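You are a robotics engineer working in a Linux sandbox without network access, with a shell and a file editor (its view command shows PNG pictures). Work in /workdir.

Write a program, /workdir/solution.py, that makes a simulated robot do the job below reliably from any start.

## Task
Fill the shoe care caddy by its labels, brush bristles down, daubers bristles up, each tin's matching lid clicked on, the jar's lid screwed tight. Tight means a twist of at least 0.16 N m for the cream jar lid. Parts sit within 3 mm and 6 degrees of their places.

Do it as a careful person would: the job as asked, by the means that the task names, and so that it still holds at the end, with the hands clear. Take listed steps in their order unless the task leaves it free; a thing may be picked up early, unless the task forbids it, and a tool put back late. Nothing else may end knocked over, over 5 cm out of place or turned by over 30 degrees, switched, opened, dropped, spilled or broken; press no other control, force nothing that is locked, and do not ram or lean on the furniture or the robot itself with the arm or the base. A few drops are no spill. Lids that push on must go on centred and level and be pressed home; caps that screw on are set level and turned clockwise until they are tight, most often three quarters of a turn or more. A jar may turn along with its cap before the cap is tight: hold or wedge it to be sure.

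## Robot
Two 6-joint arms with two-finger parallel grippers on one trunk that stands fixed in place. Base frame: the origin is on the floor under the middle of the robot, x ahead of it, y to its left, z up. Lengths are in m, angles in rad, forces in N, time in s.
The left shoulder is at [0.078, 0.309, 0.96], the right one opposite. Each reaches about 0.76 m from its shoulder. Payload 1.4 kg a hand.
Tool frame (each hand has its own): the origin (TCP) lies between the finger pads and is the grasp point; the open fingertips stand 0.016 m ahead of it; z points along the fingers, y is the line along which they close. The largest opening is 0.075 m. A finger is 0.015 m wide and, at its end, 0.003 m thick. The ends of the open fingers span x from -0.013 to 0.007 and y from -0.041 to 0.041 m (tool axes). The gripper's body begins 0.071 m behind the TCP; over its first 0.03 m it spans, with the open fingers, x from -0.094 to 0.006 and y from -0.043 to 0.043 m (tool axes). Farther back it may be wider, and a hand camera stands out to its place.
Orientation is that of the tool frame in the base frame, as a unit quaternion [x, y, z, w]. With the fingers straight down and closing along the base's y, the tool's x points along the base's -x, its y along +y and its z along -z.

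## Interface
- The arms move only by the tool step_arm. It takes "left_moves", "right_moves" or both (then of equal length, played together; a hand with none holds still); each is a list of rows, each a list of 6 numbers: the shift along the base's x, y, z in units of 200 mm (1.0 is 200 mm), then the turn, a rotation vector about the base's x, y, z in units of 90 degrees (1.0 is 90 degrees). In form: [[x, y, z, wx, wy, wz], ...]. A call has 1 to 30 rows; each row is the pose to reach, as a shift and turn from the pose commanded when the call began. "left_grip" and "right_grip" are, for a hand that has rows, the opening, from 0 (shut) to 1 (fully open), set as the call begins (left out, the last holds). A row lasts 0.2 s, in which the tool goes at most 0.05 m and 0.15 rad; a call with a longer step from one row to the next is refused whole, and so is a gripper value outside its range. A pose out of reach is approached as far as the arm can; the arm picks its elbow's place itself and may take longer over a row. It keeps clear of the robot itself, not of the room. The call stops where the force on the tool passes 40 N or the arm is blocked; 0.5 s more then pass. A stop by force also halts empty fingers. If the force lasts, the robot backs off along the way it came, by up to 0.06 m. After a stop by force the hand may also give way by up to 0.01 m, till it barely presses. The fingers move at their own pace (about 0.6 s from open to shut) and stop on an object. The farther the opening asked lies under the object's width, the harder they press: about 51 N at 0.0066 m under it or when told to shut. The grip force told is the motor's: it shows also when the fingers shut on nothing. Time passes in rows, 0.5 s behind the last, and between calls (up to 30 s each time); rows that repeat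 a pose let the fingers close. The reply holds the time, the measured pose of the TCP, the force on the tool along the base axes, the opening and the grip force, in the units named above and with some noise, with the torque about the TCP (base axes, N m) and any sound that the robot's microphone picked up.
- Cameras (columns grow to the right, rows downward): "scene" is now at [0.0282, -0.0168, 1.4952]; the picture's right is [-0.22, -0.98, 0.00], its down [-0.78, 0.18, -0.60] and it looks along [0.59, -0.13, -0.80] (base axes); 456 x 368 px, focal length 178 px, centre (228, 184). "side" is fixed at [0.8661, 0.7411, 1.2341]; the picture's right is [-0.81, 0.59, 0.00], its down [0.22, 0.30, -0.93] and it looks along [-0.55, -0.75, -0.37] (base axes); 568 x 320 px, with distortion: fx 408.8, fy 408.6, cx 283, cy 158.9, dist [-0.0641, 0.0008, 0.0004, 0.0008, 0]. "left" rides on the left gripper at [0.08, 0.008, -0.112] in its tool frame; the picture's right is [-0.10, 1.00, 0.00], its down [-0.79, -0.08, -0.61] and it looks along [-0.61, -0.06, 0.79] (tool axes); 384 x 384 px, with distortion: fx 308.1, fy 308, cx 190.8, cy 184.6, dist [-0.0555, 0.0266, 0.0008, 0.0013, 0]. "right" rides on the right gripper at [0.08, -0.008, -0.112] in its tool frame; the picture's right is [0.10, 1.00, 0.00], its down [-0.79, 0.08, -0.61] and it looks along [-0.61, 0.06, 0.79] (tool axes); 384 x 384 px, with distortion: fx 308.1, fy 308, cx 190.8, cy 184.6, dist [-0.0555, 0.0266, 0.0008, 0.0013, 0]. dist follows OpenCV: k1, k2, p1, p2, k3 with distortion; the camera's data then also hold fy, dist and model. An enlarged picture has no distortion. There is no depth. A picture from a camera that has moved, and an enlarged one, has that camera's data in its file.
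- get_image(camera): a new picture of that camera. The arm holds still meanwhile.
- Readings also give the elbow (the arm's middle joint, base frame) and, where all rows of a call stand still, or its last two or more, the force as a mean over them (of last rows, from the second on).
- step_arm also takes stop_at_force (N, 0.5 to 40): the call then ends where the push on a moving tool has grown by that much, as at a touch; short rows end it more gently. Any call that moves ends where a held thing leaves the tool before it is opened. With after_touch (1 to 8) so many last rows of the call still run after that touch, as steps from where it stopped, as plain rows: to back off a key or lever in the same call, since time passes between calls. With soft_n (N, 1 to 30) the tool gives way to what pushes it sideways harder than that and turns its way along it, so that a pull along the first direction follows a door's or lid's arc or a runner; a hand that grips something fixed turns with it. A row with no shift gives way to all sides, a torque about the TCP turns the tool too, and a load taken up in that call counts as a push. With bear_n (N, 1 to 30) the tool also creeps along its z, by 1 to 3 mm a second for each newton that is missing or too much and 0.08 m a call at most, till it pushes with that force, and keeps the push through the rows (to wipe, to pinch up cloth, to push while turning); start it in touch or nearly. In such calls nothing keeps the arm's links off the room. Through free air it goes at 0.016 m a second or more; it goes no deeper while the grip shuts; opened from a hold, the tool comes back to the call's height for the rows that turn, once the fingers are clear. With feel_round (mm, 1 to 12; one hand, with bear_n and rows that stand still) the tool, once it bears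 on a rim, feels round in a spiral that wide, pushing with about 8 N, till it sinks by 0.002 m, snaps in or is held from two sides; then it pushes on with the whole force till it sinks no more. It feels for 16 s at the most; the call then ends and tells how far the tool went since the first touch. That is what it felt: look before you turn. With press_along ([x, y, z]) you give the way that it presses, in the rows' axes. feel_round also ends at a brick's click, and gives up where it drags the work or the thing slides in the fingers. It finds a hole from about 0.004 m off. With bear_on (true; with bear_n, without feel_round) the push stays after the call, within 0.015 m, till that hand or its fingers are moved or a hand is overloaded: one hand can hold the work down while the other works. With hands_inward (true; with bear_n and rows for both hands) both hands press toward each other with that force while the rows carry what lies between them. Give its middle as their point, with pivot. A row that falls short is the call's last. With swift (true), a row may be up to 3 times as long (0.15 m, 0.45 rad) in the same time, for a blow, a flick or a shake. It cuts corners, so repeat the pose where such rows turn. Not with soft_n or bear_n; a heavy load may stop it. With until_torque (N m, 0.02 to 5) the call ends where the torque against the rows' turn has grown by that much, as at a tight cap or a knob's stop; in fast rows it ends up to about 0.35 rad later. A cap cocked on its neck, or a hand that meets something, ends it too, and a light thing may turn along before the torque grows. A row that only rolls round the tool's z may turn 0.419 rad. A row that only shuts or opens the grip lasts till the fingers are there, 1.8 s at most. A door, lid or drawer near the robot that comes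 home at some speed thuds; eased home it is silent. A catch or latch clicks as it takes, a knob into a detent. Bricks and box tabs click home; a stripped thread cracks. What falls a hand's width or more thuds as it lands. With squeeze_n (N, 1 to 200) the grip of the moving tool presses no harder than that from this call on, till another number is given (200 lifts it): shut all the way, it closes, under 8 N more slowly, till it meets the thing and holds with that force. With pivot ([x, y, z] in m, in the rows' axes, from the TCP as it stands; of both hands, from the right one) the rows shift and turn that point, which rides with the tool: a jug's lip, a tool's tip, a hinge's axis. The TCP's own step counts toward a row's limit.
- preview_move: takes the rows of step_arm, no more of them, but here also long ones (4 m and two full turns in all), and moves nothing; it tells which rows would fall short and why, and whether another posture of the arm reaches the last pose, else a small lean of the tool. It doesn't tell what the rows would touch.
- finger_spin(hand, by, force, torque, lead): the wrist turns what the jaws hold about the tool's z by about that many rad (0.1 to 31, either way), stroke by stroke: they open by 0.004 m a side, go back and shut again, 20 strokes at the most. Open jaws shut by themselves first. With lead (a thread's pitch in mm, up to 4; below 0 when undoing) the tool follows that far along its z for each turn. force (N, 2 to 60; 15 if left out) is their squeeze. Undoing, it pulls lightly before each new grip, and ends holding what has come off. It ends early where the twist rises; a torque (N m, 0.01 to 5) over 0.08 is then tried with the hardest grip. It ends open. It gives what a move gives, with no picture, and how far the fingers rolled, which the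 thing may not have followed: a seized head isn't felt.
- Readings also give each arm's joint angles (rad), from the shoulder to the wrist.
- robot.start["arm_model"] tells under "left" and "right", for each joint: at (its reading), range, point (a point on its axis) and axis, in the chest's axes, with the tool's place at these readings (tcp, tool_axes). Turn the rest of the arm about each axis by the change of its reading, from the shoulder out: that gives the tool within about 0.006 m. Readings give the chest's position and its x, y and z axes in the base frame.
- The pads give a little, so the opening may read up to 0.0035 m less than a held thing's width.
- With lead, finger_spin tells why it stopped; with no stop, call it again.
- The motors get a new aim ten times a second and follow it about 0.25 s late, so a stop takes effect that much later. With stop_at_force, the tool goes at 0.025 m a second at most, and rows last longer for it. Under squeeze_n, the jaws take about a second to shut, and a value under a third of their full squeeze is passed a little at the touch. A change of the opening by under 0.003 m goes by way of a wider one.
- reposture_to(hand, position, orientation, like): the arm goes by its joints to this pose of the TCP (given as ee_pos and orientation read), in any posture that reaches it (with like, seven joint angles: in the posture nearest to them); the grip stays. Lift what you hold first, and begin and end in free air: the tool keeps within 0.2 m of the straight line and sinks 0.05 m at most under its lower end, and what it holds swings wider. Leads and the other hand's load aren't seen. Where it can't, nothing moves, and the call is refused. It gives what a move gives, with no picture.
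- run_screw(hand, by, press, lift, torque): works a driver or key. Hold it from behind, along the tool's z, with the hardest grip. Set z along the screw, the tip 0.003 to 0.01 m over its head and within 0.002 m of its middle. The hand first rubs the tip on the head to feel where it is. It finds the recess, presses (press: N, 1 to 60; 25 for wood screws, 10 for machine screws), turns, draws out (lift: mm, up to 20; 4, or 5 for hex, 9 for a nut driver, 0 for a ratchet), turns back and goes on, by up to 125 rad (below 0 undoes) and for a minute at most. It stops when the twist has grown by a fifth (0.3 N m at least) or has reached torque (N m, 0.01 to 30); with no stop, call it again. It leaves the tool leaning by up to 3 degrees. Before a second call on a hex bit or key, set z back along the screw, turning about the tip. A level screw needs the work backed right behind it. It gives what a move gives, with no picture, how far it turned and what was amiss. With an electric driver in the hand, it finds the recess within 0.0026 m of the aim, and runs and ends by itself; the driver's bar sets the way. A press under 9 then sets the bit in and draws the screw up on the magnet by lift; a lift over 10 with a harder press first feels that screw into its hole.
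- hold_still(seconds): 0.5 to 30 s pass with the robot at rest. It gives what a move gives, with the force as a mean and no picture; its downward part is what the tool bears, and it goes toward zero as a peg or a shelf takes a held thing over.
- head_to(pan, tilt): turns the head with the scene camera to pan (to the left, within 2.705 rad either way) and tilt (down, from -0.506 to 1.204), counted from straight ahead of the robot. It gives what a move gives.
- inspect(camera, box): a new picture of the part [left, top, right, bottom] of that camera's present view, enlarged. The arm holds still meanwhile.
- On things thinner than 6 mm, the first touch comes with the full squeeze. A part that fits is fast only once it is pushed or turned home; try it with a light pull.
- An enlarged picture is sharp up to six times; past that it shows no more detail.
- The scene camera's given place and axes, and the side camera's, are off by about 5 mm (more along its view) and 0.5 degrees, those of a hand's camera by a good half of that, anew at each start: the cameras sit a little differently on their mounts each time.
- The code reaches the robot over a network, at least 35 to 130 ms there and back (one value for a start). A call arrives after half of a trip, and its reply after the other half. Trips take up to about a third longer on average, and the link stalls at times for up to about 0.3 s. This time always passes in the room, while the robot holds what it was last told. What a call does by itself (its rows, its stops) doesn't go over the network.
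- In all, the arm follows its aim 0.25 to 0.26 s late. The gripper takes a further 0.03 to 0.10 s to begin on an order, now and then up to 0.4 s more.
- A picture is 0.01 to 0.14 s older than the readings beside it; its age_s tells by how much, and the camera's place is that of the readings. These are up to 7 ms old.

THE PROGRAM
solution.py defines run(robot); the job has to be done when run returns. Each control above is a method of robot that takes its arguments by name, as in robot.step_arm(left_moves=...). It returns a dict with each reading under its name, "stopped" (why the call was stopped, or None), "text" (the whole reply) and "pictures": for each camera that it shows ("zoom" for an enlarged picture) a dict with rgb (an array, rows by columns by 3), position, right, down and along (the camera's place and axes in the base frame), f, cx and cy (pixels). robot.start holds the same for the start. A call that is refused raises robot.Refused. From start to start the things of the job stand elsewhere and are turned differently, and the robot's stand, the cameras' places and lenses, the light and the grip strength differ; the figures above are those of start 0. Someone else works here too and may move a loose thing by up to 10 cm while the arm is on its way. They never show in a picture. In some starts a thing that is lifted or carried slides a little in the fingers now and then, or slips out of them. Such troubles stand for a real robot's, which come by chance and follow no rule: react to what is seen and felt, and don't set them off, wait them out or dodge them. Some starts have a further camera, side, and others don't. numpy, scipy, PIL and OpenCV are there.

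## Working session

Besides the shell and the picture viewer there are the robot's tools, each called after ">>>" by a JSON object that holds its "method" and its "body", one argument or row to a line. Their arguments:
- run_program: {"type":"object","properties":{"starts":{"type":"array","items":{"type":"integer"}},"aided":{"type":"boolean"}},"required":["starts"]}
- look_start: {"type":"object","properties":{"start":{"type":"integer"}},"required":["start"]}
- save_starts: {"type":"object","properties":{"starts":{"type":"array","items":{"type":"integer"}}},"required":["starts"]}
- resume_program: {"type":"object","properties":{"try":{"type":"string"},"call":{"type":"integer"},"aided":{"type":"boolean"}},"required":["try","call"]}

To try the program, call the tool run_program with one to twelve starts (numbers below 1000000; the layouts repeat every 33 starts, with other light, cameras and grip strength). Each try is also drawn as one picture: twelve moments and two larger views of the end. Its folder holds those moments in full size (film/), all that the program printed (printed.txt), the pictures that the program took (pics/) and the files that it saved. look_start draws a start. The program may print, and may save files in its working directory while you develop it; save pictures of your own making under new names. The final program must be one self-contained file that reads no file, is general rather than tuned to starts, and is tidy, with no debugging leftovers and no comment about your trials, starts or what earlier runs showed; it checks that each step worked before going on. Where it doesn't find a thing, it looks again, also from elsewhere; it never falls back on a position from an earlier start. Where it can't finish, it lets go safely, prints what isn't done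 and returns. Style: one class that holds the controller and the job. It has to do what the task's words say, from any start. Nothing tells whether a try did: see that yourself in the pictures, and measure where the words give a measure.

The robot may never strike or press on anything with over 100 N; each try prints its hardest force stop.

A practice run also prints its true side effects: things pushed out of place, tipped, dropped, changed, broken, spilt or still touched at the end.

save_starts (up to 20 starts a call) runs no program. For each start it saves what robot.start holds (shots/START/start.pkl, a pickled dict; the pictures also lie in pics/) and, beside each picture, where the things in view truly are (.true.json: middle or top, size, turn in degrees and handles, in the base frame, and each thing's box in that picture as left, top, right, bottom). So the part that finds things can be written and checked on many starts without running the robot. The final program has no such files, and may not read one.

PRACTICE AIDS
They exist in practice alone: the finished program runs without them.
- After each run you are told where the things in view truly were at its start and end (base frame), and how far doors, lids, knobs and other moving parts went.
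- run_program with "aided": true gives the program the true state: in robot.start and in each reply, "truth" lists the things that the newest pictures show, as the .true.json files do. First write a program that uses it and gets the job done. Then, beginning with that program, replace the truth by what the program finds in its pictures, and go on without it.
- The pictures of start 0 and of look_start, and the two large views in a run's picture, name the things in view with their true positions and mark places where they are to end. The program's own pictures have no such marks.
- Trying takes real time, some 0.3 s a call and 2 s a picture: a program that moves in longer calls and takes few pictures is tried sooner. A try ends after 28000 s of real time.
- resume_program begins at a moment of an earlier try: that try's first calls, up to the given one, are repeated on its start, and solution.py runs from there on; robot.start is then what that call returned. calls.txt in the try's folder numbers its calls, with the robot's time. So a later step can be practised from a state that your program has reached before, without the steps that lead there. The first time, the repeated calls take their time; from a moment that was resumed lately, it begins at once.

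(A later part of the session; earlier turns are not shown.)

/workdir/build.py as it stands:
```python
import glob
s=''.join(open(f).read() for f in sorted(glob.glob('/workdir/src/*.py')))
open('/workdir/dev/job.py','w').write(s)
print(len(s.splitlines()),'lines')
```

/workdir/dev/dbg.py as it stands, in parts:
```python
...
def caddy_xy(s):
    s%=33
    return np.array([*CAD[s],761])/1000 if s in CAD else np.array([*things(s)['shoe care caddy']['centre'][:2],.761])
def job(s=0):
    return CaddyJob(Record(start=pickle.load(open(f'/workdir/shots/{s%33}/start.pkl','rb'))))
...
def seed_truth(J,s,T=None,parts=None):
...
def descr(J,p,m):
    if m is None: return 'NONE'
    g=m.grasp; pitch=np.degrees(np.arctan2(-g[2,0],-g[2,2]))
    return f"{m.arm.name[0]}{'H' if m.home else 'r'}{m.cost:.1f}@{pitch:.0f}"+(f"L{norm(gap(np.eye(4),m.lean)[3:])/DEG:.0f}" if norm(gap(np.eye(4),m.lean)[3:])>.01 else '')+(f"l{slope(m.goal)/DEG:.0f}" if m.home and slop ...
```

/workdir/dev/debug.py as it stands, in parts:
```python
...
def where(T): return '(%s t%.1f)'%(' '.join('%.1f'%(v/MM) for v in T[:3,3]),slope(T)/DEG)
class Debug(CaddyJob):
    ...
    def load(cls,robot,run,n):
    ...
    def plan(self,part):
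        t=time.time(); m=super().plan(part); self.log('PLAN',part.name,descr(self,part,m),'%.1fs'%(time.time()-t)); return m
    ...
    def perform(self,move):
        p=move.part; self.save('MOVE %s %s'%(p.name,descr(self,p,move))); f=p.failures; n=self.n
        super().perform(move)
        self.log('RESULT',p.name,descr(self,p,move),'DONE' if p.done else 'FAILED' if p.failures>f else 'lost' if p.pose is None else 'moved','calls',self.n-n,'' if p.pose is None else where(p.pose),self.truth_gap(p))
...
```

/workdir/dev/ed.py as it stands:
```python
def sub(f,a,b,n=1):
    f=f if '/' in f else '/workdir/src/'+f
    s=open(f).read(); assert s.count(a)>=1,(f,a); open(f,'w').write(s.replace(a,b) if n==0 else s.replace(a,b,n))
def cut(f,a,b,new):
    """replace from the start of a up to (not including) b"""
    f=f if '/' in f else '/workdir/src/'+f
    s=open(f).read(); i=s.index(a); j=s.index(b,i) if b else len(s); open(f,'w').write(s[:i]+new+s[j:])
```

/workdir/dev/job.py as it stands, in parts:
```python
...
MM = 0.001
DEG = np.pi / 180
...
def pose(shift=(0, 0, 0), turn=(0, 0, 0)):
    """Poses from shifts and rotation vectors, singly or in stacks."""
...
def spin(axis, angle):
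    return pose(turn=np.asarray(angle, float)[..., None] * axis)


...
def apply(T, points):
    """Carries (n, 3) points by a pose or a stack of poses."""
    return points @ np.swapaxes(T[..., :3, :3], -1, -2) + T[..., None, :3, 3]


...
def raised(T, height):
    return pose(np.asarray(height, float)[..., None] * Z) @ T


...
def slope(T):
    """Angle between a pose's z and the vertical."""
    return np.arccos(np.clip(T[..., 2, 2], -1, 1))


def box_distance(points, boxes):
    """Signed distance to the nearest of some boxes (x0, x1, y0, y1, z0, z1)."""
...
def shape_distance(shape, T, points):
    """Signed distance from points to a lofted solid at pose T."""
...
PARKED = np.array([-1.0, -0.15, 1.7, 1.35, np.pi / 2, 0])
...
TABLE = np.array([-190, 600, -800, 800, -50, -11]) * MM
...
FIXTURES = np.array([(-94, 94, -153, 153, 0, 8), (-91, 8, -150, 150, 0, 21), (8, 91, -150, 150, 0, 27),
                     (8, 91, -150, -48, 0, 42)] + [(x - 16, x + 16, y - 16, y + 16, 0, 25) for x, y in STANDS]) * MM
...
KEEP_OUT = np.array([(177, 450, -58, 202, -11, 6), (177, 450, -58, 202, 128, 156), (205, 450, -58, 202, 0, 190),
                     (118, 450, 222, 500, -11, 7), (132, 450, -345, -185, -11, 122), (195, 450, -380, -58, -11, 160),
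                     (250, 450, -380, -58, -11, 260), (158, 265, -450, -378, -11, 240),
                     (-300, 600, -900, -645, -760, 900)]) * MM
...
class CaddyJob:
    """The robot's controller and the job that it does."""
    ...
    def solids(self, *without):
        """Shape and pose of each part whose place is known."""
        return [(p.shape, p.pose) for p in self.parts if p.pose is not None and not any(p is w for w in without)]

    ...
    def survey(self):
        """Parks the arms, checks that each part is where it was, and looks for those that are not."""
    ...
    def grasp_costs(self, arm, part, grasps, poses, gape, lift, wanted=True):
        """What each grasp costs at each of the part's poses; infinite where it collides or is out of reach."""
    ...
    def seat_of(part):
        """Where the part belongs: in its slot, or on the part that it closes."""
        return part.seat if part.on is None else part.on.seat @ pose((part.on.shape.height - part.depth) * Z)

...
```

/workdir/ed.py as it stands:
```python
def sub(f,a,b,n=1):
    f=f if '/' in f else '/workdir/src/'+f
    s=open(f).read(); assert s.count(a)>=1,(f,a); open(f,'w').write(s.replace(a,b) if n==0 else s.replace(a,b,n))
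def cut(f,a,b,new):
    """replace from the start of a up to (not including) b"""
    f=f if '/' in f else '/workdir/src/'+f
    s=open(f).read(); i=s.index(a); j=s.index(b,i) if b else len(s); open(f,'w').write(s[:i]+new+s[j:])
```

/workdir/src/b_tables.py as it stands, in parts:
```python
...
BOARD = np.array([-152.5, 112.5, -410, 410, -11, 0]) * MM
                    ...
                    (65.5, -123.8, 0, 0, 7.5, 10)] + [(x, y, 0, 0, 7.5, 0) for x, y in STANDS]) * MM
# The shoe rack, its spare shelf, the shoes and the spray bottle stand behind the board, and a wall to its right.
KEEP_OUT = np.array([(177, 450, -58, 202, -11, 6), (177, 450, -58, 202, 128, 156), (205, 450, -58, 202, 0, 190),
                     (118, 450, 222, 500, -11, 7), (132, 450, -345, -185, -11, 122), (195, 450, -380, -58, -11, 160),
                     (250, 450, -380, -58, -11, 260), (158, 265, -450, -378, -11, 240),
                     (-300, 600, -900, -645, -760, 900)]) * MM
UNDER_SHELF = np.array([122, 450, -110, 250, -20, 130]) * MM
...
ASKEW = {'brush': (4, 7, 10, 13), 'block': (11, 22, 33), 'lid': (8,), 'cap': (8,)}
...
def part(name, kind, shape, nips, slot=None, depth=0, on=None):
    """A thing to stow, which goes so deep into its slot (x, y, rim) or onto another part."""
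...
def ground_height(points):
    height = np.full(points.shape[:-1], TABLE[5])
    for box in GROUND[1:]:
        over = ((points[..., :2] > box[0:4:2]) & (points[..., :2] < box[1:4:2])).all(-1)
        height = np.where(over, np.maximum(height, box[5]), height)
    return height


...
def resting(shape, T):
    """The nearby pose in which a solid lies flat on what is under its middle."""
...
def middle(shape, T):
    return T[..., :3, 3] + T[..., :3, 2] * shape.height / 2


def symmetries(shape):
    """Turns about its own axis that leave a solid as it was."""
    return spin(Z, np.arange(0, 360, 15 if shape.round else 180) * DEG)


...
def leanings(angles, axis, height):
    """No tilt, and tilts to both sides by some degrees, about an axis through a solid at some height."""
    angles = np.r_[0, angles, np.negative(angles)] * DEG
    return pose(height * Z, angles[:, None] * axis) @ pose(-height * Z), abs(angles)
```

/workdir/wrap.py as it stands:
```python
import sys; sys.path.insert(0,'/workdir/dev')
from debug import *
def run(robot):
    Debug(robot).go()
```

View /workdir/v.png

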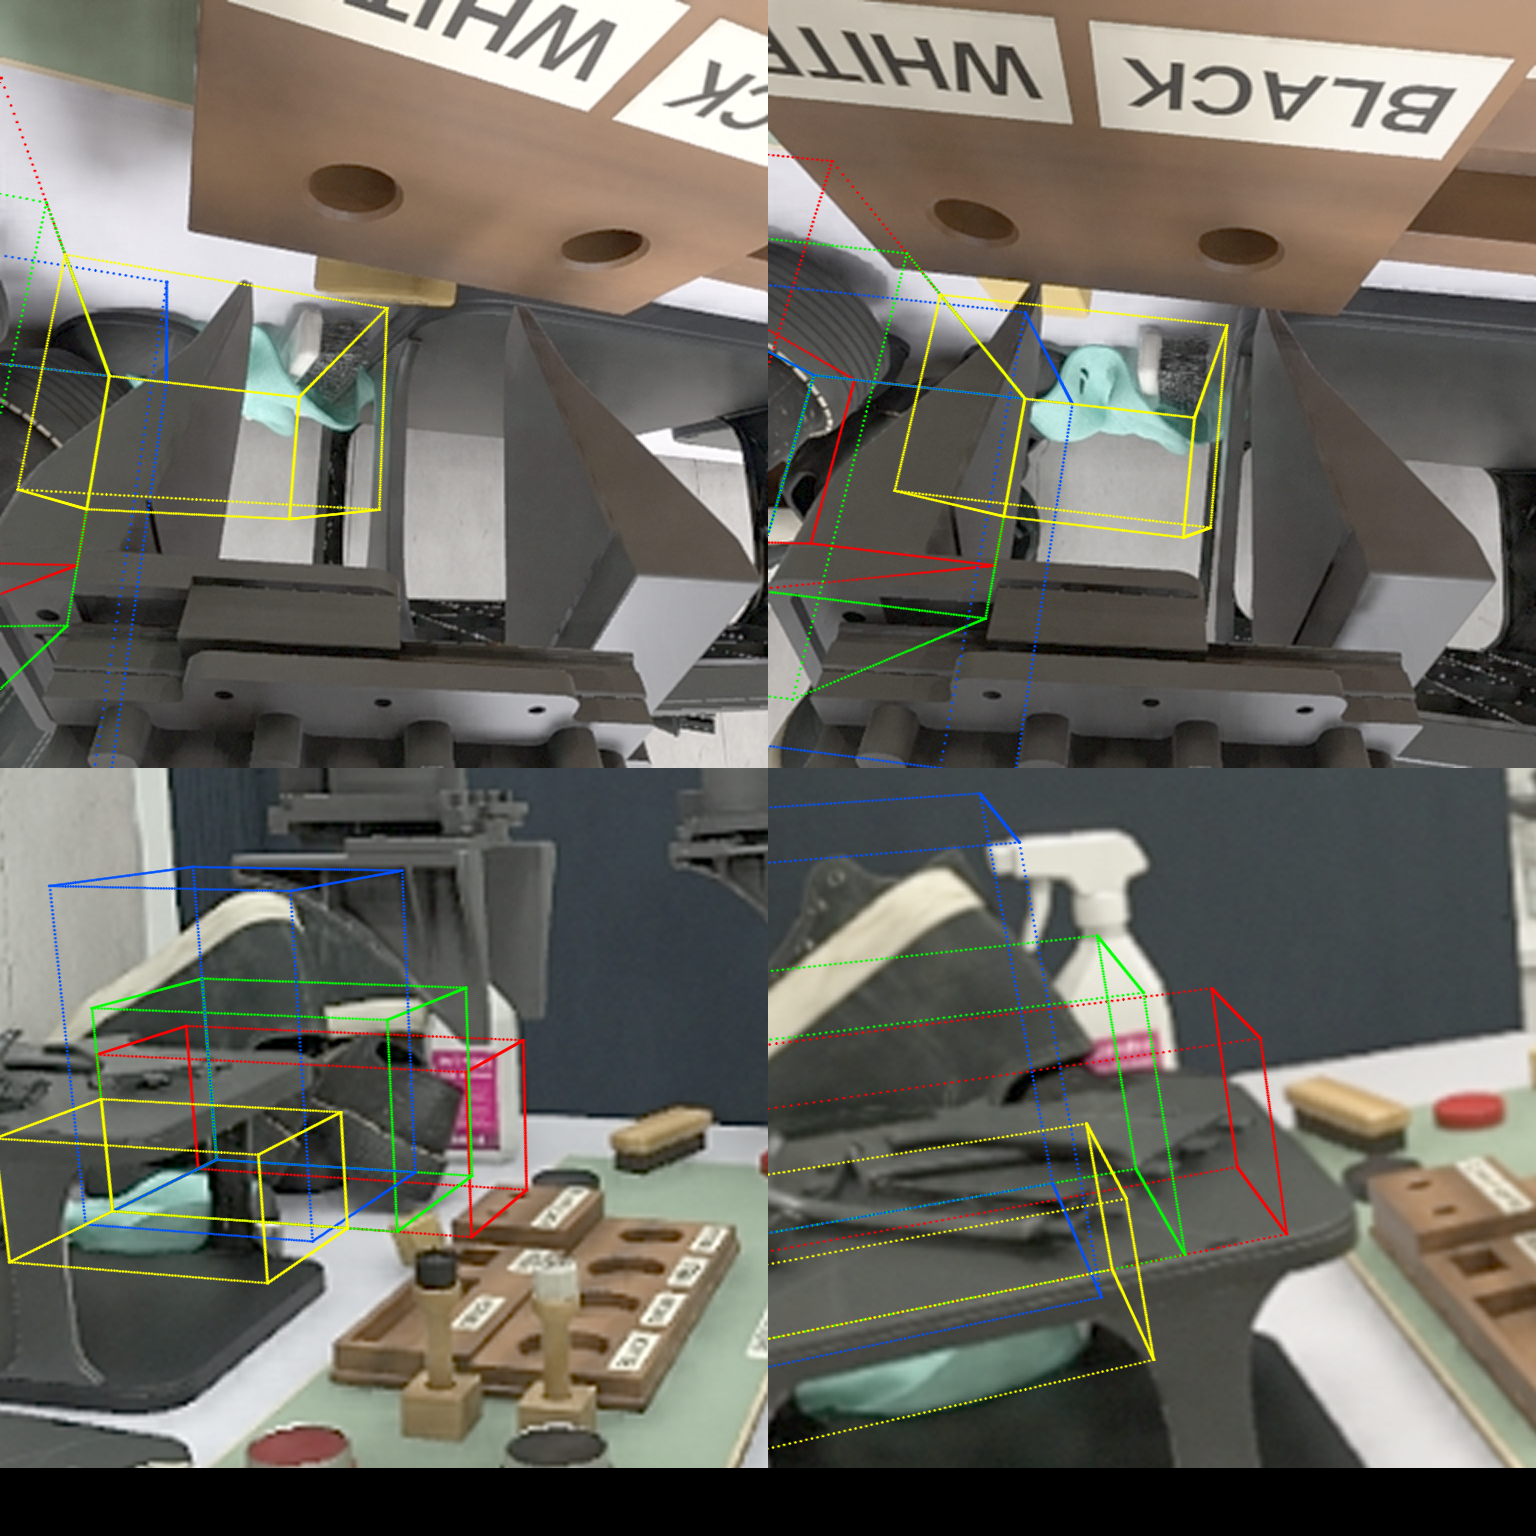

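```bash
cd /workdir && python - <<'E'
from ed import *
sub('b_tables.py','''(118, 450, 222, 500, -11, 7), (132, 450, -345, -185, -11, 122), (195, 450, -380, -58, -11, 160),
                     (250, 450, -380, -58, -11, 260), (158, 265, -450, -378, -11, 240),
                     (-300, 600, -900, -645, -760, 900)]) * MM''','''(118, 450, 222, 500, -11, 7), (238, 450, -200, -58, -11, 65), (132, 450, -345, -205, -11, 122),
                     (195, 450, -380, -200, -11, 160), (250, 450, -380, -172, -11, 260),
                     (158, 265, -450, -378, -11, 240), (-300, 600, -900, -645, -760, 900)]) * MM''',1)
sub('b_tables.py','# The shoe rack, its spare shelf, the shoes and the spray bottle stand behind the board, and a wall to its right.','# Behind the board are the rack, its spare shelf, a cloth, the shoes and the spray bottle; to its right is a wall.',1)
E
grep -n "axis, height = X, 0.7" -A10 src/*.py | cut -c1-150
cat > dev/t55.py <<'E'
from dbg import *
import multiprocessing as mp, job as JB
OLD=np.array([(177, 450, -58, 202, -11, 6), (177, 450, -58, 202, 128, 156), (205, 450, -58, 202, 0, 190),(118, 450, 222, 500, -11, 7), (132, 450, -345, -185, -11, 122), (195, 450, -380, -58, -11, 160),(250, 450, -380, -58, -11, 260), (158, 265, -450, -378, -11, 240),(-300, 600, -900, -645, -760, 900)]) * MM
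if 'old' in sys.argv: JB.KEEP_OUT=OLD
s=int(sys.argv[1]); J=job(s); J.base=pose(-caddy_xy(s)); seed_truth(J,s)
for a in J.arms: a.q=PARKED
p=J.parts[0]
def one(xy):
    n=0; tot=0
    for R in (np.eye(4),spin(X,np.pi/2)):
        for yaw in (0,30,60,90,120,150):
            T=pose((xy[0]*MM,xy[1]*MM,0))@spin(Z,yaw*DEG)@R@pose(-p.shape.height/2*Z); T=raised(T,-.011-apply(T,p.shape.hull)[:,2].min())
            if box_distance(apply(T,p.shape.hull),[BOARD,*JB.KEEP_OUT]).min()<-.001: continue
            p.pose=T; tot+=1; same=symmetries(p.shape); axis=np.eye(3)[abs(T[2,:3]).argmax()]
            leans,angles=leanings(ASKEW['block'],axis,p.shape.height/2); starts=(T@same[:,None]@leans).reshape(-1,4,4); angles=np.tile(angles,2)
            n+=any(np.isfinite(J.grasp_costs(a,p,p.grasps,starts,.016+.025*angles,p.lift)).any() for a in J.arms)
    return '%2d/%2d'%(n,tot)
xs=(135,152,170,190,210); ys=(200,150,100,50,0,-50,-80,-110,-140,-170)
with mp.Pool(2) as P: R=P.map(one,[(x,y) for x in xs for y in ys])
print('    ',' '.join('%5d'%y for y in ys))
for i,x in enumerate(xs): print(x,'',' '.join(R[i*len(ys):(i+1)*len(ys)]))
E
python build.py; cd dev; time python t55.py 19 old; time python t55.py 19
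```

```text
src/f_plan.py:122:        axis, height = X, 0.7 * part.shape.height
src/f_plan.py-123-        if part.kind == 'block':
src/f_plan.py-124-            axis, height = np.eye(3)[abs(part.pose[2, :3]).argmax()], part.shape.height / 2
src/f_plan.py-125-        leans, angles = leanings(ASKEW.get(part.kind, ()), axis, height)
src/f_plan.py-126-        starts, angles = (part.pose @ same[:, None] @ leans).reshape(-1, 4, 4), np.tile(angles, len(same))
src/f_plan.py-127-        gapes = 0.016 + 0.025 * angles
src/f_plan.py-128-        takes = np.array([self.grasp_costs(arm, part, grasps, starts, gapes, part.lift) for arm in self.arms])
src/f_plan.py-129-        takes += 4 * angles[:, None]
src/f_plan.py-130-        take = takes.min(1) + grasps.costs + part.penalty
src/f_plan.py-131-
src/f_plan.py-132-        def first_move(onward, goal, is_home):
1967 lines
       200   150   100    50     0   -50   -80  -110  -140  -170
135  10/10 12/12 12/12 12/12 12/12 12/12 12/12 12/12  6/12  3/ 3
152  10/10 12/12 12/12 12/12 12/12 12/12 12/12 12/12  4/12  1/ 1
170   0/ 0  0/ 0  0/ 0  0/ 0  0/ 0  0/ 0  3/12  5/12  0/12  0/ 1
190   0/ 0  0/ 0  0/ 0  0/ 0  0/ 0  0/ 0  0/ 0  0/ 0  0/ 0  0/ 0
210   0/ 0  0/ 0  0/ 0  0/ 0  0/ 0  0/ 0  0/ 0  0/ 0  0/ 0  0/ 0
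       200   150   100    50     0   -50   -80  -110  -140  -170
135  10/10 12/12 12/12 12/12 12/12 12/12 12/12 12/12 12/12 12/12
152  10/10 12/12 12/12 12/12 12/12 12/12 12/12 12/12 12/12 12/12
170   0/ 0  0/ 0  0/ 0  0/ 0  0/ 0  0/ 0 12/12 12/12 12/12 12/12
190   0/ 0  0/ 0  0/ 0  0/ 0  0/ 0  0/ 0 10/10 12/12 12/12  0/12
210   0/ 0  0/ 0  0/ 0  0/ 0  0/ 0  0/ 0  6/10 12/12 12/12  0/12
real	0m28.977s
user	0m53.332s
sys	0m2.716s

real	0m46.109s
user	1m26.397s
sys	0m4.199s
```

```bash
cd /workdir && python - <<'E'
from ed import *
sub('f_plan.py','''        axis, height = X, 0.7 * part.shape.height
        if part.kind == 'block':
            axis, height = np.eye(3)[abs(part.pose[2, :3]).argmax()], part.shape.height / 2
''','''        axis, height, diagonal = X, 0.7 * part.shape.height, np.pi / 2
        if part.kind == 'block':
            # Fingers that meet the block askew turn it square, unless they jam on its diagonal.
            axis, height = np.eye(3)[abs(part.pose[2, :3]).argmax()], part.shape.height / 2
            diagonal = np.arctan2(2 * np.r_[part.shape.half, height] @ (1 - axis) - grasps.widths, grasps.widths)
''',1)
sub('f_plan.py','''        takes += 4 * angles[:, None]
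''','''        takes += np.where(angles[:, None] < diagonal - 8 * DEG, 4 * angles[:, None], np.inf)
''',1)
E
python build.py; cat > dev/t56.py <<'E'
from debug import *
for run,n in (('056_start1075',31),('056_start1075',59),('056_start1077',35),('056_start1074',41),('051_start228',35)):
    J=Debug.__new__(Debug); vars(J).update(pickle.load(open(f'/workdir/runs/{run}/state{n}.pkl','rb'))); J.log=lambda *a:None
    p=J.parts[0]; L=[]
    for k in range(4):
        t=time.time(); m=CaddyJob.plan(J,p); L.append(descr(J,p,m)+(' w%.0f'%(m.width/MM) if m else '')+' %.0fs'%(time.time()-t))
        if m is None or m.home: break
        p.pose=resting(p.shape,m.goal)
    print(run,n,L,flush=True)
E
cd dev; time python t56.py; grep -E "PLAN suede" ../runs/05[56]*/log.txt | grep -v NONE | cut -c8-120
```

```text
1969 lines
056_start1075 31 ['rr3.0@50(20,-220,t0) w36 5s', 'rH0.4@0 w26 1s']
056_start1075 59 ['rr6.4@110(-60,-213,t90) w36 16s', 'rr3.7@55(20,-220,t0) w36 5s', 'rH0.4@0 w26 1s']
056_start1077 35 ['rr9.0@-140L33(-83,-310,t90) w34 10s', 'rr4.1@0(-88,-298,t90) w34 13s', 'rr2.8@-40(-100,-310,t0) w36 4s', 'rH0.4@0 w26 1s']
056_start1074 41 ['rr7.1@130L22(-100,-293,t90) w36 6s', 'rr2.5@50(-127,60,t0) w36 5s', 'rH0.6@15 w26 1s']
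051_start228 35 ['rr5.4@-55L33(-127,-180,t12) w26 3s', 'rH0.4@0 w26 1s']
/055_start1056/log.txt:  44  118.2 PLAN suede block rH1.3@20 2.7s
/055_start1057/log.txt:  44  119.0 PLAN suede block rH1.8@35 2.4s
/055_start1058/log.txt:  44  119.6 PLAN suede block rH1.3@-10 1.9s
/055_start1059/log.txt:  37  109.4 PLAN suede block rH0.4@0 3.1s
/055_start1060/log.txt:  41  111.9 PLAN suede block rH0.5@15 2.8s
/055_start1061/log.txt:  34  102.3 PLAN suede block rH2.0@40 0.5s
/055_start1062/log.txt:  44  118.9 PLAN suede block rH1.0@40 0.4s
/055_start1063/log.txt:  43  115.7 PLAN suede block rr5.9@-135(-139,-48,t90) 21.4s
/055_start1063/log.txt:  51  146.0 PLAN suede block rH0.5@10 0.7s
/055_start1064/log.txt:  39  110.6 PLAN suede block lH1.9@50 1.9s
/055_start1065/log.txt:  42  115.7 PLAN suede block rH0.5@5 1.0s
/055_start1066/log.txt:  32   98.9 PLAN suede block lH1.0@45 0.8s
/055_start1067/log.txt:  42  115.8 PLAN suede block rH0.4@0 1.0s
/056_start1068/log.txt:  44  118.3 PLAN suede block rH0.6@15 4.5s
/056_start1069/log.txt:  44  117.9 PLAN suede block lr7.9@130(-115,72,t90) 8.1s
/056_start1069/log.txt:  75  192.3 PLAN suede block rr5.2@110(-112,-322,t90) 15.4s
/056_start1069/log.txt:  84  226.1 PLAN suede block rr3.5@-35(-100,-310,t0) 7.5s
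/056_start1069/log.txt: 111  285.0 PLAN suede block rH1.0@40 0.9s
/056_start1070/log.txt:  43  114.6 PLAN suede block lH3.6@45 30.3s
/056_start1071/log.txt:  35  108.2 PLAN suede block rH0.4@0 1.0s
/056_start1072/log.txt:  43  118.1 PLAN suede block rH0.6@-10 5.5s
/056_start1073/log.txt:  43  115.3 PLAN suede block rH0.7@-10 1.2s
/056_start1074/log.txt:  41  112.9 PLAN suede block rr7.1@130L22(-100,-293,t90) 10.0s
/056_start1074/log.txt:  71  173.8 PLAN suede block rr2.9@55(-100,-310,t0) 10.5s
/056_start1074/log.txt:  96  230.5 PLAN suede block rH0.5@15 1.2s
/056_start1075/log.txt:  31   98.4 PLAN suede block rr4.8@55L33(20,-220,t0) 21.2s
/056_start1075/log.txt:  48  138.5 PLAN suede block rr5.2@55L33(20,-220,t12) 25.1s
/056_start1076/log.txt:  43  115.8 PLAN suede block lH1.1@40 1.5s
/056_start1077/log.txt:  35  105.6 PLAN suede block rr9.0@-140L33(-83,-310,t90) 58.7s
/056_start1077/log.txt:  65  172.9 PLAN suede block rr3.4@55(-127,120,t0) 4.9s
/056_start1077/log.txt:  89  226.8 PLAN suede block rH0.7@-15 1.2s
/056_start1078/log.txt:  43  115.8 PLAN suede block rH0.6@-10 0.8s
/056_start1079/log.txt:  43  114.6 PLAN suede block rH0.8@-15 6.0s
real	1m13.326s
user	1m12.481s
sys	0m0.751s
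```

```bash
cd /workdir && cat > solution.py <<'E'
import sys; sys.path.insert(0,'/workdir/dev')
from debug import *
def run(robot):
    J=Debug.load(robot,'056_start1075',59); p=J.parts[0]
    for k in range(6):
        m=J.plan(p) if p.pose is not None else None
        if m: J.perform(m)
        J.survey()
        if p.done: break
E
cat > dev/t57.py <<'E'
from dbg import *
rng=np.random.default_rng(int(sys.argv[1])); t00=time.time()
while time.time()-t00<float(sys.argv[2]):
    s=int(rng.integers(33)); J=job(s); J.base=pose(-caddy_xy(s)); seed_truth(J,s)
    for a in J.arms: a.q=PARKED
    k=int(rng.integers(10)); p=J.parts[k]
    for q in J.parts[:k]: q.pose=J.seat_of(q); q.done=True
    T0=p.pose
    for _ in range(100):
        a=rng.uniform(0,6.283); d=rng.uniform(.04,.1); T=resting(p.shape,pose((d*np.cos(a),d*np.sin(a),0))@T0); H=apply(T,p.shape.hull); g=ground_height(H)
        if np.ptp(g)<1e-4 and g.max()<=0 and box_distance(H,np.vstack([FIXTURES,KEEP_OUT])).min()>.008 and H[:,0].min()>TABLE[0]+.005 and all(shape_distance(sh,P,H).min()>.008 for sh,P in J.solids(p)): break
    else: continue
    p.pose=T; L=[]; c=middle(p.shape,T); t=time.time()
    for j in range(5):
        m=J.plan(p); L.append(descr(J,p,m))
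        if m is None or m.home: break
        p.pose=resting(p.shape,m.goal)
    if m is None:
        for q in J.parts[k+1:]:
            if q.on is not p and q.kind!='dauber': q.pose=J.seat_of(q)
        m=J.plan(p); L.append('| alone '+descr(J,p,m))
    print('OK ' if m and 'NONE' not in L else 'LATE' if m else 'BAD',s,p.name,(c*1000).round(),'base',((c+caddy_xy(s))[:2]*1000).round(),'t%.0f'%(slope(T)/DEG),'>'.join(L),'%.0fs'%(time.time()-t),flush=True)
E
cd dev; (nohup nice -n 19 python t57.py 1 2300 > t57.txt 2>&1 &)
```

```text
(no output)
```

>>> {"method": "resume_program", "body": {
  "try": "056_start1075",
  "call": 59
}}

```text
start 1075: the program ran to its end; ended at 362 s after 94 calls; force stops 0; side effects: none; picture: runs/057_start1075/film.png
truly, at the start (base frame, m): black wax tin middle [0.311, 0.206, 0.775], turned -78.0 degrees; brown wax tin middle [0.331, 0.375, 0.77], turned -3.0 degrees; red wax tin middle [0.434, 0.234, 0.775], turned 1.0 degrees; shoe cream jar middle [0.451, 0.332, 0.787], turned -89.0 degrees; horsehair brush middle [0.407, -0.452, 0.779], turned 72.0 degrees; suede block middle [0.518, -0.145, 0.772], turned -43.0 degrees; black dauber middle [0.395, 0.14, 0.811], turned -90.0 degrees; white dauber middle [0.33, 0.14, 0.811], turned -90.0 degrees; black wax lid middle [0.46, -0.327, 0.769], turned 95.0 degrees; brown wax lid middle [0.241, -0.322, 0.769], turned 87.0 degrees; red wax lid middle [0.287, -0.441, 0.769], turned 13.0 degrees; cream jar lid middle [0.25, 0.36, 0.767], turned -74.0 degrees; spray trigger middle [0.622, -0.462, 0.948], turned to -0.0 degrees (shut 0.0, open 20.0); shoe cleaner spray bottle middle [0.596, -0.464, 0.872], turned -174.0 degrees; shoe care work board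 middle [0.365, -0.05, 0.768], turned -90.0 degrees; shoe care caddy middle [0.385, -0.05, 0.782], turned -90.0 degrees
truly, at the end (base frame, m): black wax tin middle [0.311, 0.206, 0.775], turned -78.0 degrees; brown wax tin middle [0.331, 0.375, 0.77], turned -3.0 degrees; red wax tin middle [0.434, 0.234, 0.775], turned 1.0 degrees; shoe cream jar middle [0.451, 0.332, 0.787], turned -89.0 degrees; horsehair brush middle [0.407, -0.452, 0.779], turned 72.0 degrees; suede block middle [0.45, -0.071, 0.788], turned -90.0 degrees; black dauber middle [0.395, 0.14, 0.811], turned -90.0 degrees; white dauber middle [0.33, 0.14, 0.811], turned -90.0 degrees; black wax lid middle [0.46, -0.327, 0.769], turned 95.0 degrees; brown wax lid middle [0.241, -0.322, 0.769], turned 87.0 degrees; red wax lid middle [0.287, -0.441, 0.769], turned 13.0 degrees; cream jar lid middle [0.25, 0.36, 0.767], turned -74.0 degrees; spray trigger middle [0.622, -0.462, 0.948], turned to -0.0 degrees (shut 0.0, open 20.0)
truly, parts that move: spray trigger turns from 0 (shut) to 20 (open) degrees: -0 at the start, -0 to -0 on the way, -0 at the end
```

```bash
cd /workdir && cp wrap.py solution.py && cp dev/job.py bak/job_058.py
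cat dev/t57.txt | cut -c1-170
```

```text
OK  15 brown lid [-115. -314.    8.] base [ 270. -464.] t0 rH0.1@0 1s
OK  27 jar lid [-110.  498.   -3.] base [275. 498.] t0 lH0.8@15 1s
OK  9 cream jar [  2. 373.  26.] base [437. 323.] t0 lH0.4@35 1s
OK  14 red lid [ -49. -352.    8.] base [ 486. -352.] t0 rH0.2@15 1s
OK  32 brush [   2. -285.   18.] base [ 487. -435.] t0 rH0.6@35 1s
OK  16 black tin [-104.  252.   13.] base [381. 152.] t0 lH0.2@10 0s
OK  23 brush [ -21. -327.   18.] base [ 464. -377.] t0 rH0.9@45 1s
OK  12 suede block [ -42. -465.    6.] base [ 443. -565.] t0 rH0.7@20 1s
OK  7 brown lid [ -48. -209.    7.] base [ 437. -359.] t0 rH0.1@0 1s
OK  22 cream jar [ 59. 385.  26.] base [544. 235.] t0 lH0.9@55 1s
OK  27 red tin [ 44. 307.  13.] base [429. 307.] t0 lH0.1@5 0s
OK  22 red tin [ 76. 217.  13.] base [561.  67.] t0 lr1.8@-15(-127,180,t0)>rH0.2@15 3s
OK  25 cream jar [ 24. 367.  26.] base [459. 267.] t0 lH0.5@45 1s
OK  12 red tin [ -6. 312.  13.] base [479. 212.] t0 lH0.6@30 0s
OK  16 red tin [-23. 309.  13.] base [462. 209.] t0 lH0.5@30 0s
OK  10 red tin [ 59. 220.  13.] base [444. 170.] t0 lH0.2@5 1s
OK  31 brown lid [ -36. -213.    8.] base [ 399. -263.] t0 rH0.1@5 1s
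OK  30 red lid [-115. -340.    8.] base [ 270. -440.] t0 rH0.1@0 1s
OK  15 red tin [-17. 276.  13.] base [368. 126.] t0 rH0.4@25 1s
OK  15 cream jar [-26. 490.  12.] base [359. 340.] t90 lH1.8@55 0s
OK  4 brush [  29. -327.   18.] base [ 464. -377.] t0 rH0.6@30 1s
OK  5 black lid [  82. -318.    8.] base [ 467. -418.] t0 rH0.3@-10 1s
OK  23 brown lid [ -22. -254.    8.] base [ 463. -304.] t0 rH0.1@10 1s
OK  11 brown lid [ -63. -223.    8.] base [ 372. -323.] t0 rH0.1@0 1s
OK  24 black tin [-101.  223.   13.] base [284. 173.] t0 lH0.2@5 0s
OK  31 red lid [-122. -317.    8.] base [ 313. -367.] t0 rH0.1@0 1s
OK  31 black tin [-46. 266.  13.] base [389. 216.] t0 lH0.2@0 0s
OK  32 jar lid [-107.  466.   -3.] base [378. 316.] t0 lr1.4@0(-127,120,t0)>rH0.3@15 16s
OK  22 red lid [ -74. -340.    8.] base [ 411. -490.] t0 rH0.1@0 1s
OK  21 black lid [  59. -302.    8.] base [ 444. -402.] t0 rH0.1@0 1s
OK  23 black tin [-116.  225.   13.] base [369. 175.] t0 lH0.1@5 0s
OK  26 black lid [   1. -259.    8.] base [ 486. -409.] t0 rH0.1@5 1s
OK  22 red lid [ -96. -457.   -3.] base [ 389. -607.] t0 rH0.1@0 1s
OK  6 red lid [ -54. -297.    7.] base [ 431. -397.] t0 rH0.1@0 1s
OK  11 brown lid [-115. -280.    8.] base [ 320. -380.] t0 rH0.1@0 1s
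OK  27 red tin [ 47. 302.  13.] base [432. 302.] t0 lH0.1@5 0s
OK  0 suede block [-103. -217.   17.] base [ 432. -417.] t0 rH1.2@20 1s
OK  21 cream jar [ 60. 266.  26.] base [445. 166.] t0 rH0.7@30 1s
OK  2 red tin [ 24. 282.  13.] base [509. 132.] t0 lH0.7@40 0s
OK  11 suede block [  -2. -185.   17.] base [ 433. -285.] t0 rH0.5@5 1s
OK  1 brown tin [  2. 335.  13.] base [537. 285.] t0 lH0.3@20 0s
OK  21 suede block [173. -91.   2.] base [ 558. -191.] t90 rr5.7@-145(-144,-60,t90)>rr4.5@60(-100,-310,t12)>rH0.4@0 16s
OK  1 red tin [ 79. 269.  13.] base [614. 219.] t0 lH0.5@30 0s
OK  8 jar lid [-130.  446.   -3.] base [305. 346.] t0 lr1.4@0(-127,60,t0)>rH0.3@10 15s
OK  16 brown lid [ -98. -265.    8.] base [ 387. -365.] t0 rH0.1@5 1s
OK  31 brown lid [ -46. -221.    8.] base [ 389. -271.] t0 rH0.1@5 1s
OK  28 black tin [-107.  238.   13.] base [278. 188.] t0 lH0.1@0 0s
OK  16 suede block [-104. -451.    6.] base [ 381. -551.] t0 rH0.6@-5 1s
OK  26 brush [ -23. -325.   18.] base [ 462. -475.] t0 rH0.6@35 1s
OK  15 brown lid [ -90. -336.    8.] base [ 295. -486.] t0 rH0.1@0 1s
OK  14 brush [  22. -330.   18.] base [ 557. -330.] t0 rr2.6@15(-127,60,t0)>lH1.3@-10l10 3s
OK  26 brush [ -42. -300.   18.] base [ 443. -450.] t0 rH0.6@35 1s
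OK  0 red tin [ 70. 299.  13.] base [605.  99.] t0 lH1.7@55 0s
OK  0 black lid [  17. -256.    8.] base [ 552. -456.] t0 rH0.2@15 1s
OK  12 red lid [ -28. -366.    8.] base [ 457. -466.] t0 rH0.1@0 1s
OK  26 black tin [-62. 317.  13.] base [423. 167.] t0 lH0.2@15 0s
OK  13 brown lid [-106. -212.    8.] base [ 379. -212.] t0 rH0.2@15 1s
OK  30 red lid [ -90. -467.   -3.] base [ 295. -567.] t0 rH0.1@0 1s
OK  23 cream jar [ 32. 457.  15.] base [517. 407.] t0 lH0.4@35 1s
OK  11 cream jar [  7. 433.  15.] base [442. 333.] t0 lH0.5@45 1s
OK  11 cream jar [ 63. 346.  26.] base [498. 246.] t0 lH0.5@45 1s
OK  19 brush [  -5. -335.   18.] base [ 380. -385.] t0 rH0.3@15 1s
OK  22 black lid [ -20. -268.    8.] base [ 465. -418.] t0 rH0.1@5 1s
OK  1 jar lid [-125.  282.    8.] base [410. 232.] t0 lr1.4@0(-127,60,t0)>rH0.3@10 21s
OK  1 red lid [-112. -441.   -3.] base [ 423. -491.] t0 rH0.2@10 1s
OK  29 suede block [ -89. -366.   17.] base [ 346. -566.] t0 rH0.4@0 1s
OK  30 black tin [-93. 304.  13.] base [292. 204.] t0 lH0.1@0 0s
OK  28 black lid [  57. -300.    7.] base [ 442. -350.] t0 rH0.2@0 1s
OK  27 red tin [-13. 261.  13.] base [372. 261.] t0 lH0.1@0 0s
OK  6 cream jar [  2. 371.  26.] base [487. 271.] t0 lH0.5@45 1s
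OK  4 brown lid [ -75. -233.    8.] base [ 360. -283.] t0 rH0.1@5 2s
OK  19 jar lid [-49. 434.  -3.] base [336. 384.] t0 lr3.3@0(-127,240,t0)>rH2.1@15 10s
OK  25 jar lid [-97. 311.   8.] base [338. 211.] t0 rH2.1@25 1s
OK  8 red tin [ 41. 310.  13.] base [476. 210.] t0 lH0.4@25 0s
OK  32 jar lid [-111.  319.    8.] base [374. 169.] t0 rH1.3@25 1s
OK  24 red tin [ 22. 297.  13.] base [407. 247.] t0 lH0.2@0 0s
OK  11 brush [   8. -298.   18.] base [ 443. -398.] t0 rH0.3@20 1s
OK  31 black tin [-77. 270.  13.] base [358. 220.] t0 lH0.1@0 0s
OK  18 brush [  24. -337.   18.] base [ 459. -387.] t0 rH0.6@30 1s
OK  22 brown lid [-102. -257.    8.] base [ 383. -407.] t0 rH0.1@0 1s
OK  8 black tin [-22. 297.  13.] base [413. 197.] t0 lH0.1@5 0s
OK  8 cream jar [ 66. 525.  15.] base [501. 425.] t0 lH0.5@45 1s
OK  29 red lid [-100. -223.    8.] base [ 335. -423.] t0 rH0.1@0 1s
OK  29 cream jar [ 82. 525.  12.] base [517. 325.] t90 lH2.0@55 0s
OK  1 jar lid [-91. 257.   8.] base [444. 207.] t0 lr1.4@0(-127,60,t0)>rH0.3@10 17s
OK  23 jar lid [-151.  478.   -3.] base [334. 428.] t0 lr1.4@0(-127,60,t0)>rH0.3@10 17s
OK  21 red lid [ -40. -461.   -3.] base [ 345. -561.] t0 rH0.1@0 1s
OK  30 cream jar [  6. 453.  15.] base [391. 353.] t0 lH0.8@45 1s
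OK  29 jar lid [-117.  370.    8.] base [318. 170.] t0 rH1.5@20 1s
OK  25 red lid [ -29. -344.    8.] base [ 406. -444.] t0 rH0.1@0 1s
OK  5 suede block [132. -78.   6.] base [ 517. -178.] t0 rH1.9@35 0s
OK  11 brush [   1. -299.   18.] base [ 436. -399.] t0 rH0.3@20 1s
OK  31 brown lid [ -16. -204.    8.] base [ 419. -254.] t0 rH0.1@5 1s
OK  28 red lid [ -20. -254.    8.] base [ 365. -304.] t0 rH0.1@0 1s
OK  25 cream jar [ 16. 263.  26.] base [451. 163.] t0 lH0.5@45 1s
OK  9 suede block [-114. -185.   17.] base [ 321. -235.] t0 rH0.5@10 1s
OK  4 cream jar [ 10. 276.  26.] base [445. 226.] t0 lH0.4@35 1s
OK  6 brown tin [-29. 438.   2.] base [456. 338.] t0 lH0.3@20 0s
OK  22 jar lid [-110.  378.    8.] base [375. 228.] t0 lr1.4@0(-127,120,t0)>rH0.3@10 22s
OK  8 black lid [  82. -299.    8.] base [ 517. -399.] t0 rH0.4@-15 1s
OK  25 black tin [-115.  304.   13.] base [320. 204.] t0 lH0.1@5 0s
OK  12 red lid [-101. -367.    8.] base [ 384. -467.] t0 rH0.1@0 1s
OK  30 jar lid [-59. 323.   8.] base [326. 223.] t0 rH2.5@25 14s
OK  28 cream jar [-28. 268.  26.] base [357. 218.] t0 lH0.5@40 1s
OK  19 brown lid [ -59. -227.    7.] base [ 326. -277.] t0 rH0.1@0 1s
OK  1 jar lid [-114.  244.    8.] base [421. 194.] t0 lr1.5@0(-127,60,t0)>rH0.3@10 21s
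OK  16 jar lid [-124.  443.   -3.] base [361. 343.] t0 lr1.4@0(-127,60,t0)>rH0.3@10 15s
OK  21 red lid [ -13. -358.    8.] base [ 372. -458.] t0 rH0.1@0 1s
OK  28 red tin [-28. 249.  13.] base [357. 199.] t0 lH0.2@0 0s
OK  19 red lid [-124. -481.   -3.] base [ 261. -531.] t0 rH0.1@0 1s
OK  26 red lid [ -74. -356.    8.] base [ 411. -506.] t0 rH0.1@0 1s
OK  0 brush [  -8. -331.   19.] base [ 527. -531.] t0 rH1.3@30l7 0s
OK  7 black tin [-65. 297.  13.] base [420. 147.] t0 lH0.2@15 0s
OK  31 red tin [ 62. 351.  13.] base [497. 301.] t0 lH0.2@15 0s
OK  31 black lid [  37. -291.    8.] base [ 472. -341.] t0 rH0.2@10 1s
OK  25 jar lid [-128.  314.    8.] base [307. 214.] t0 lr1.4@0(-127,60,t0)>rH0.3@10 24s
OK  30 suede block [-126.  -56.   17.] base [ 259. -156.] t0 rH0.4@-5 1s
OK  27 jar lid [-83. 359.   8.] base [302. 359.] t0 lH0.8@15 1s
OK  32 brown lid [-105. -264.    8.] base [ 380. -414.] t0 rH0.1@0 1s
OK  22 brush [ -14. -308.   18.] base [ 471. -458.] t0 rH0.6@35 1s
OK  21 red lid [ -37. -493.   -3.] base [ 348. -593.] t0 rH0.1@0 1s
OK  6 brown lid [ -65. -194.    8.] base [ 420. -294.] t0 rH0.1@5 1s
OK  6 jar lid [-62. 371.   8.] base [423. 271.] t0 lr1.4@0(-127,60,t0)>rH0.3@10 18s
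OK  27 black lid [  18. -279.    8.] base [ 403. -279.] t0 rH0.3@0 1s
OK  11 cream jar [ 18. 359.  26.] base [453. 259.] t0 lH0.5@45 1s
OK  28 black tin [-119.  221.   13.] base [266. 171.] t0 lH0.2@-5 0s
OK  21 brown tin [-25. 343.  13.] base [360. 243.] t0 lH0.1@5 0s
OK  23 jar lid [-125.  349.    8.] base [360. 299.] t0 lr1.4@0(-127,60,t0)>rH0.3@10 19s
OK  5 black lid [  17. -269.    8.] base [ 402. -369.] t0 rH0.1@0 1s
OK  8 brown lid [-101. -241.    8.] base [ 334. -341.] t0 rH0.1@0 1s
OK  2 jar lid [-68. 364.   8.] base [417. 214.] t0 lr1.4@0(-127,120,t0)>rH0.3@15 17s
OK  25 jar lid [-89. 359.   8.] base [346. 259.] t0 lr1.4@0(-127,60,t0)>rH0.3@10 15s
OK  21 black lid [  -9. -230.    8.] base [ 376. -330.] t0 rH0.1@0 1s
OK  26 jar lid [-93. 320.   8.] base [392. 170.] t0 rH1.3@25 1s
OK  7 brown lid [ -42. -280.    7.] base [ 443. -430.] t0 rH0.1@0 1s
OK  7 brown tin [-69. 364.  13.] base [416. 214.] t0 lH0.4@25 0s
OK  27 black tin [ -9. 278.  13.] base [376. 278.] t0 lH0.2@0 0s
OK  13 black tin [-78. 311.  13.] base [407. 311.] t0 lH0.1@0 0s
OK  0 brown tin [ 81. 452.   2.] base [616. 252.] t0 lH0.8@40 0s
OK  4 brush [   2. -329.   18.] base [ 437. -379.] t0 rH0.6@30 1s
OK  18 red lid [  23. -372.    8.] base [ 458. -422.] t0 rH0.1@0 1s
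OK  27 brown lid [ -85. -259.    8.] base [ 300. -259.] t0 rH0.1@5 1s
OK  16 red lid [ -24. -321.    8.] base [ 461. -421.] t0 rH0.1@0 1s
OK  30 cream jar [ 12. 314.  26.] base [397. 214.] t0 lH0.8@45 1s
OK  21 red lid [  20. -450.   -3.] base [ 405. -550.] t0 rH0.1@0 1s
OK  2 cream jar [ 66. 489.  15.] base [551. 339.] t0 lH0.9@55 0s
OK  30 black tin [-88. 265.  13.] base [297. 165.] t0 lH0.2@0 0s
OK  2 black tin [-122.  260.   13.] base [363. 110.] t0 lH0.2@15 0s
OK  4 cream jar [  4. 368.  26.] base [439. 318.] t0 lH0.4@35 1s
OK  21 cream jar [ 31. 290.  26.] base [416. 190.] t0 rH0.5@40 1s
OK  9 red lid [ -81. -445.   -3.] base [ 354. -495.] t0 rH0.1@0 1s
OK  21 cream jar [ 40. 303.  26.] base [425. 203.] t0 lH0.8@45 1s
OK  10 red lid [ -54. -299.    8.] base [ 331. -349.] t0 rH0.1@0 1s
OK  16 jar lid [-101.  444.   -3.] base [384. 344.] t0 lr1.4@0(-127,60,t0)>rH0.3@10 16s
OK  1 brown tin [-104.  366.   13.] base [431. 316.] t0 lH0.3@20 0s
OK  5 brown tin [-68. 328.  13.] base [317. 228.] t0 lH0.1@5 0s
OK  30 suede block [-123.   31.   17.] base [262. -69.] t0 rH0.4@-5 1s
OK  10 brown lid [ -96. -248.    8.] base [ 289. -298.] t0 rH0.1@0 1s
OK  26 jar lid [-128.  447.   -3.] base [357. 297.] t0 lr1.4@0(-127,120,t0)>rH0.3@15 17s
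OK  13 jar lid [-66. 320.   8.] base [419. 320.] t0 lr1.4@0(-127,60,t0)>rH0.3@10 16s
OK  5 brush [   0. -328.   18.] base [ 385. -428.] t0 rH0.2@5 1s
OK  26 jar lid [-10. 345.   8.] base [475. 195.] t0 lr1.4@0(-127,120,t0)>rH0.3@15 17s
OK  30 brown tin [-82. 309.  13.] base [303. 209.] t0 lH0.1@5 0s
OK  2 suede block [-126.  -60.   17.] base [ 359. -210.] t0 rH0.5@-5 1s
OK  15 brown lid [ -99. -330.    8.] base [ 286. -480.] t0 rH0.1@0 1s
OK  1 red lid [ -45. -440.   -3.] base [ 490. -490.] t0 rH0.2@10 1s
OK  4 brush [  49. -337.   18.] base [ 484. -387.] t0 rH0.6@30 1s
OK  12 black lid [   7. -213.    8.] base [ 492. -313.] t0 rH0.2@15 1s
OK  3 black lid [   1. -221.    8.] base [ 386. -371.] t0 rH0.1@0 1s
OK  21 red lid [ -64. -464.   -3.] base [ 321. -564.] t0 rH0.1@0 1s
OK  3 brush [   0. -282.   18.] base [ 385. -432.] t0 rH0.1@5 1s
OK  17 red lid [ -43. -360.    8.] base [ 442. -460.] t0 rH0.1@0 1s
OK  8 brown lid [ -79. -293.    8.] base [ 356. -393.] t0 rH0.1@0 1s
OK  7 black lid [  46. -195.    8.] base [ 531. -345.] t0 rH0.2@10 1s
OK  0 jar lid [-89. 345.   8.] base [446. 145.] t0 rH1.4@25 1s
OK  30 brown tin [-63. 288.  13.] base [322. 188.] t0 lH0.2@5 0s
OK  27 black lid [   1. -233.    8.] base [ 386. -233.] t0 rH0.3@0 1s
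OK  26 brush [ -35. -313.   18.] base [ 450. -463.] t0 rH0.6@35 1s
OK  16 brown lid [-104. -287.    8.] base [ 381. -387.] t0 rH0.1@5 1s
OK  14 black tin [-109.  273.   13.] base [426. 273.] t0 lH0.1@10 0s
OK  29 red tin [  8. 248.  13.] base [443.  48.] t0 rH0.2@15 0s
OK  29 brush [  49. -272.   18.] base [ 484. -472.] t0 rH0.3@15 1s
OK  14 jar lid [-134.  454.   -3.] base [401. 454.] t0 lr1.4@0(-127,60,t0)>rH0.3@15 17s
OK  1 black tin [-24. 288.  13.] base [511. 238.] t0 lH0.2@15 0s
OK  1 black lid [  20. -256.    8.] base [ 555. -306.] t0 rH0.4@30 1s
OK  8 brown tin [-34. 329.  13.] base [401. 229.] t0 lH0.2@10 0s
OK  30 brown tin [-95. 321.  13.] base [290. 221.] t0 lH0.1@5 0s
OK  32 red lid [  -7. -321.    7.] base [ 478. -471.] t0 rH0.1@5 1s
OK  22 brown tin [-31. 513.   2.] base [454. 363.] t0 lH0.4@25 0s
OK  22 brush [  -8. -299.   18.] base [ 477. -449.] t0 rH0.6@35 0s
OK  11 brown lid [ -97. -242.    8.] base [ 338. -342.] t0 rH0.1@0 1s
OK  12 red tin [ 82. 220.  13.] base [567. 120.] t0 lH0.5@30 0s
OK  25 red lid [  -4. -328.    8.] base [ 431. -428.] t0 rH0.1@0 1s
OK  3 red tin [ 41. 325.  13.] base [426. 175.] t0 rH0.6@35 0s
OK  3 suede block [-108. -357.   17.] base [ 277. -507.] t0 rH0.4@0 1s
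OK  4 suede block [-103. -276.   17.] base [ 332. -326.] t0 rH0.5@10 1s
OK  31 cream jar [ 11. 504.  12.] base [446. 454.] t90 lH1.5@55 0s
OK  24 cream jar [ 32. 535.  12.] base [417. 485.] t90 lH2.1@55 0s
OK  16 brown lid [-102. -288.    8.] base [ 383. -388.] t0 rH0.1@5 1s
OK  21 brown lid [ -72. -266.    8.] base [ 313. -366.] t0 rH0.1@0 1s
OK  23 brown lid [ -13. -265.    8.] base [ 472. -315.] t0 rH0.1@10 1s
OK  22 red lid [  30. -351.    8.] base [ 515. -501.] t0 rH0.2@10 1s
OK  16 red tin [ 22. 281.  13.] base [507. 181.] t0 lH0.5@30 0s
OK  26 brown lid [ -69. -191.    7.] base [ 416. -341.] t0 rH0.1@0 1s
OK  29 red lid [ -86. -321.    8.] base [ 349. -521.] t0 rH0.1@0 1s
OK  18 red tin [ 23. 333.  13.] base [458. 283.] t0 lH0.2@15 0s
OK  8 brown tin [ -8. 344.  13.] base [427. 244.] t0 lH0.2@10 0s
OK  16 black lid [ -11. -208.    8.] base [ 474. -308.] t0 rH0.2@15 1s
```

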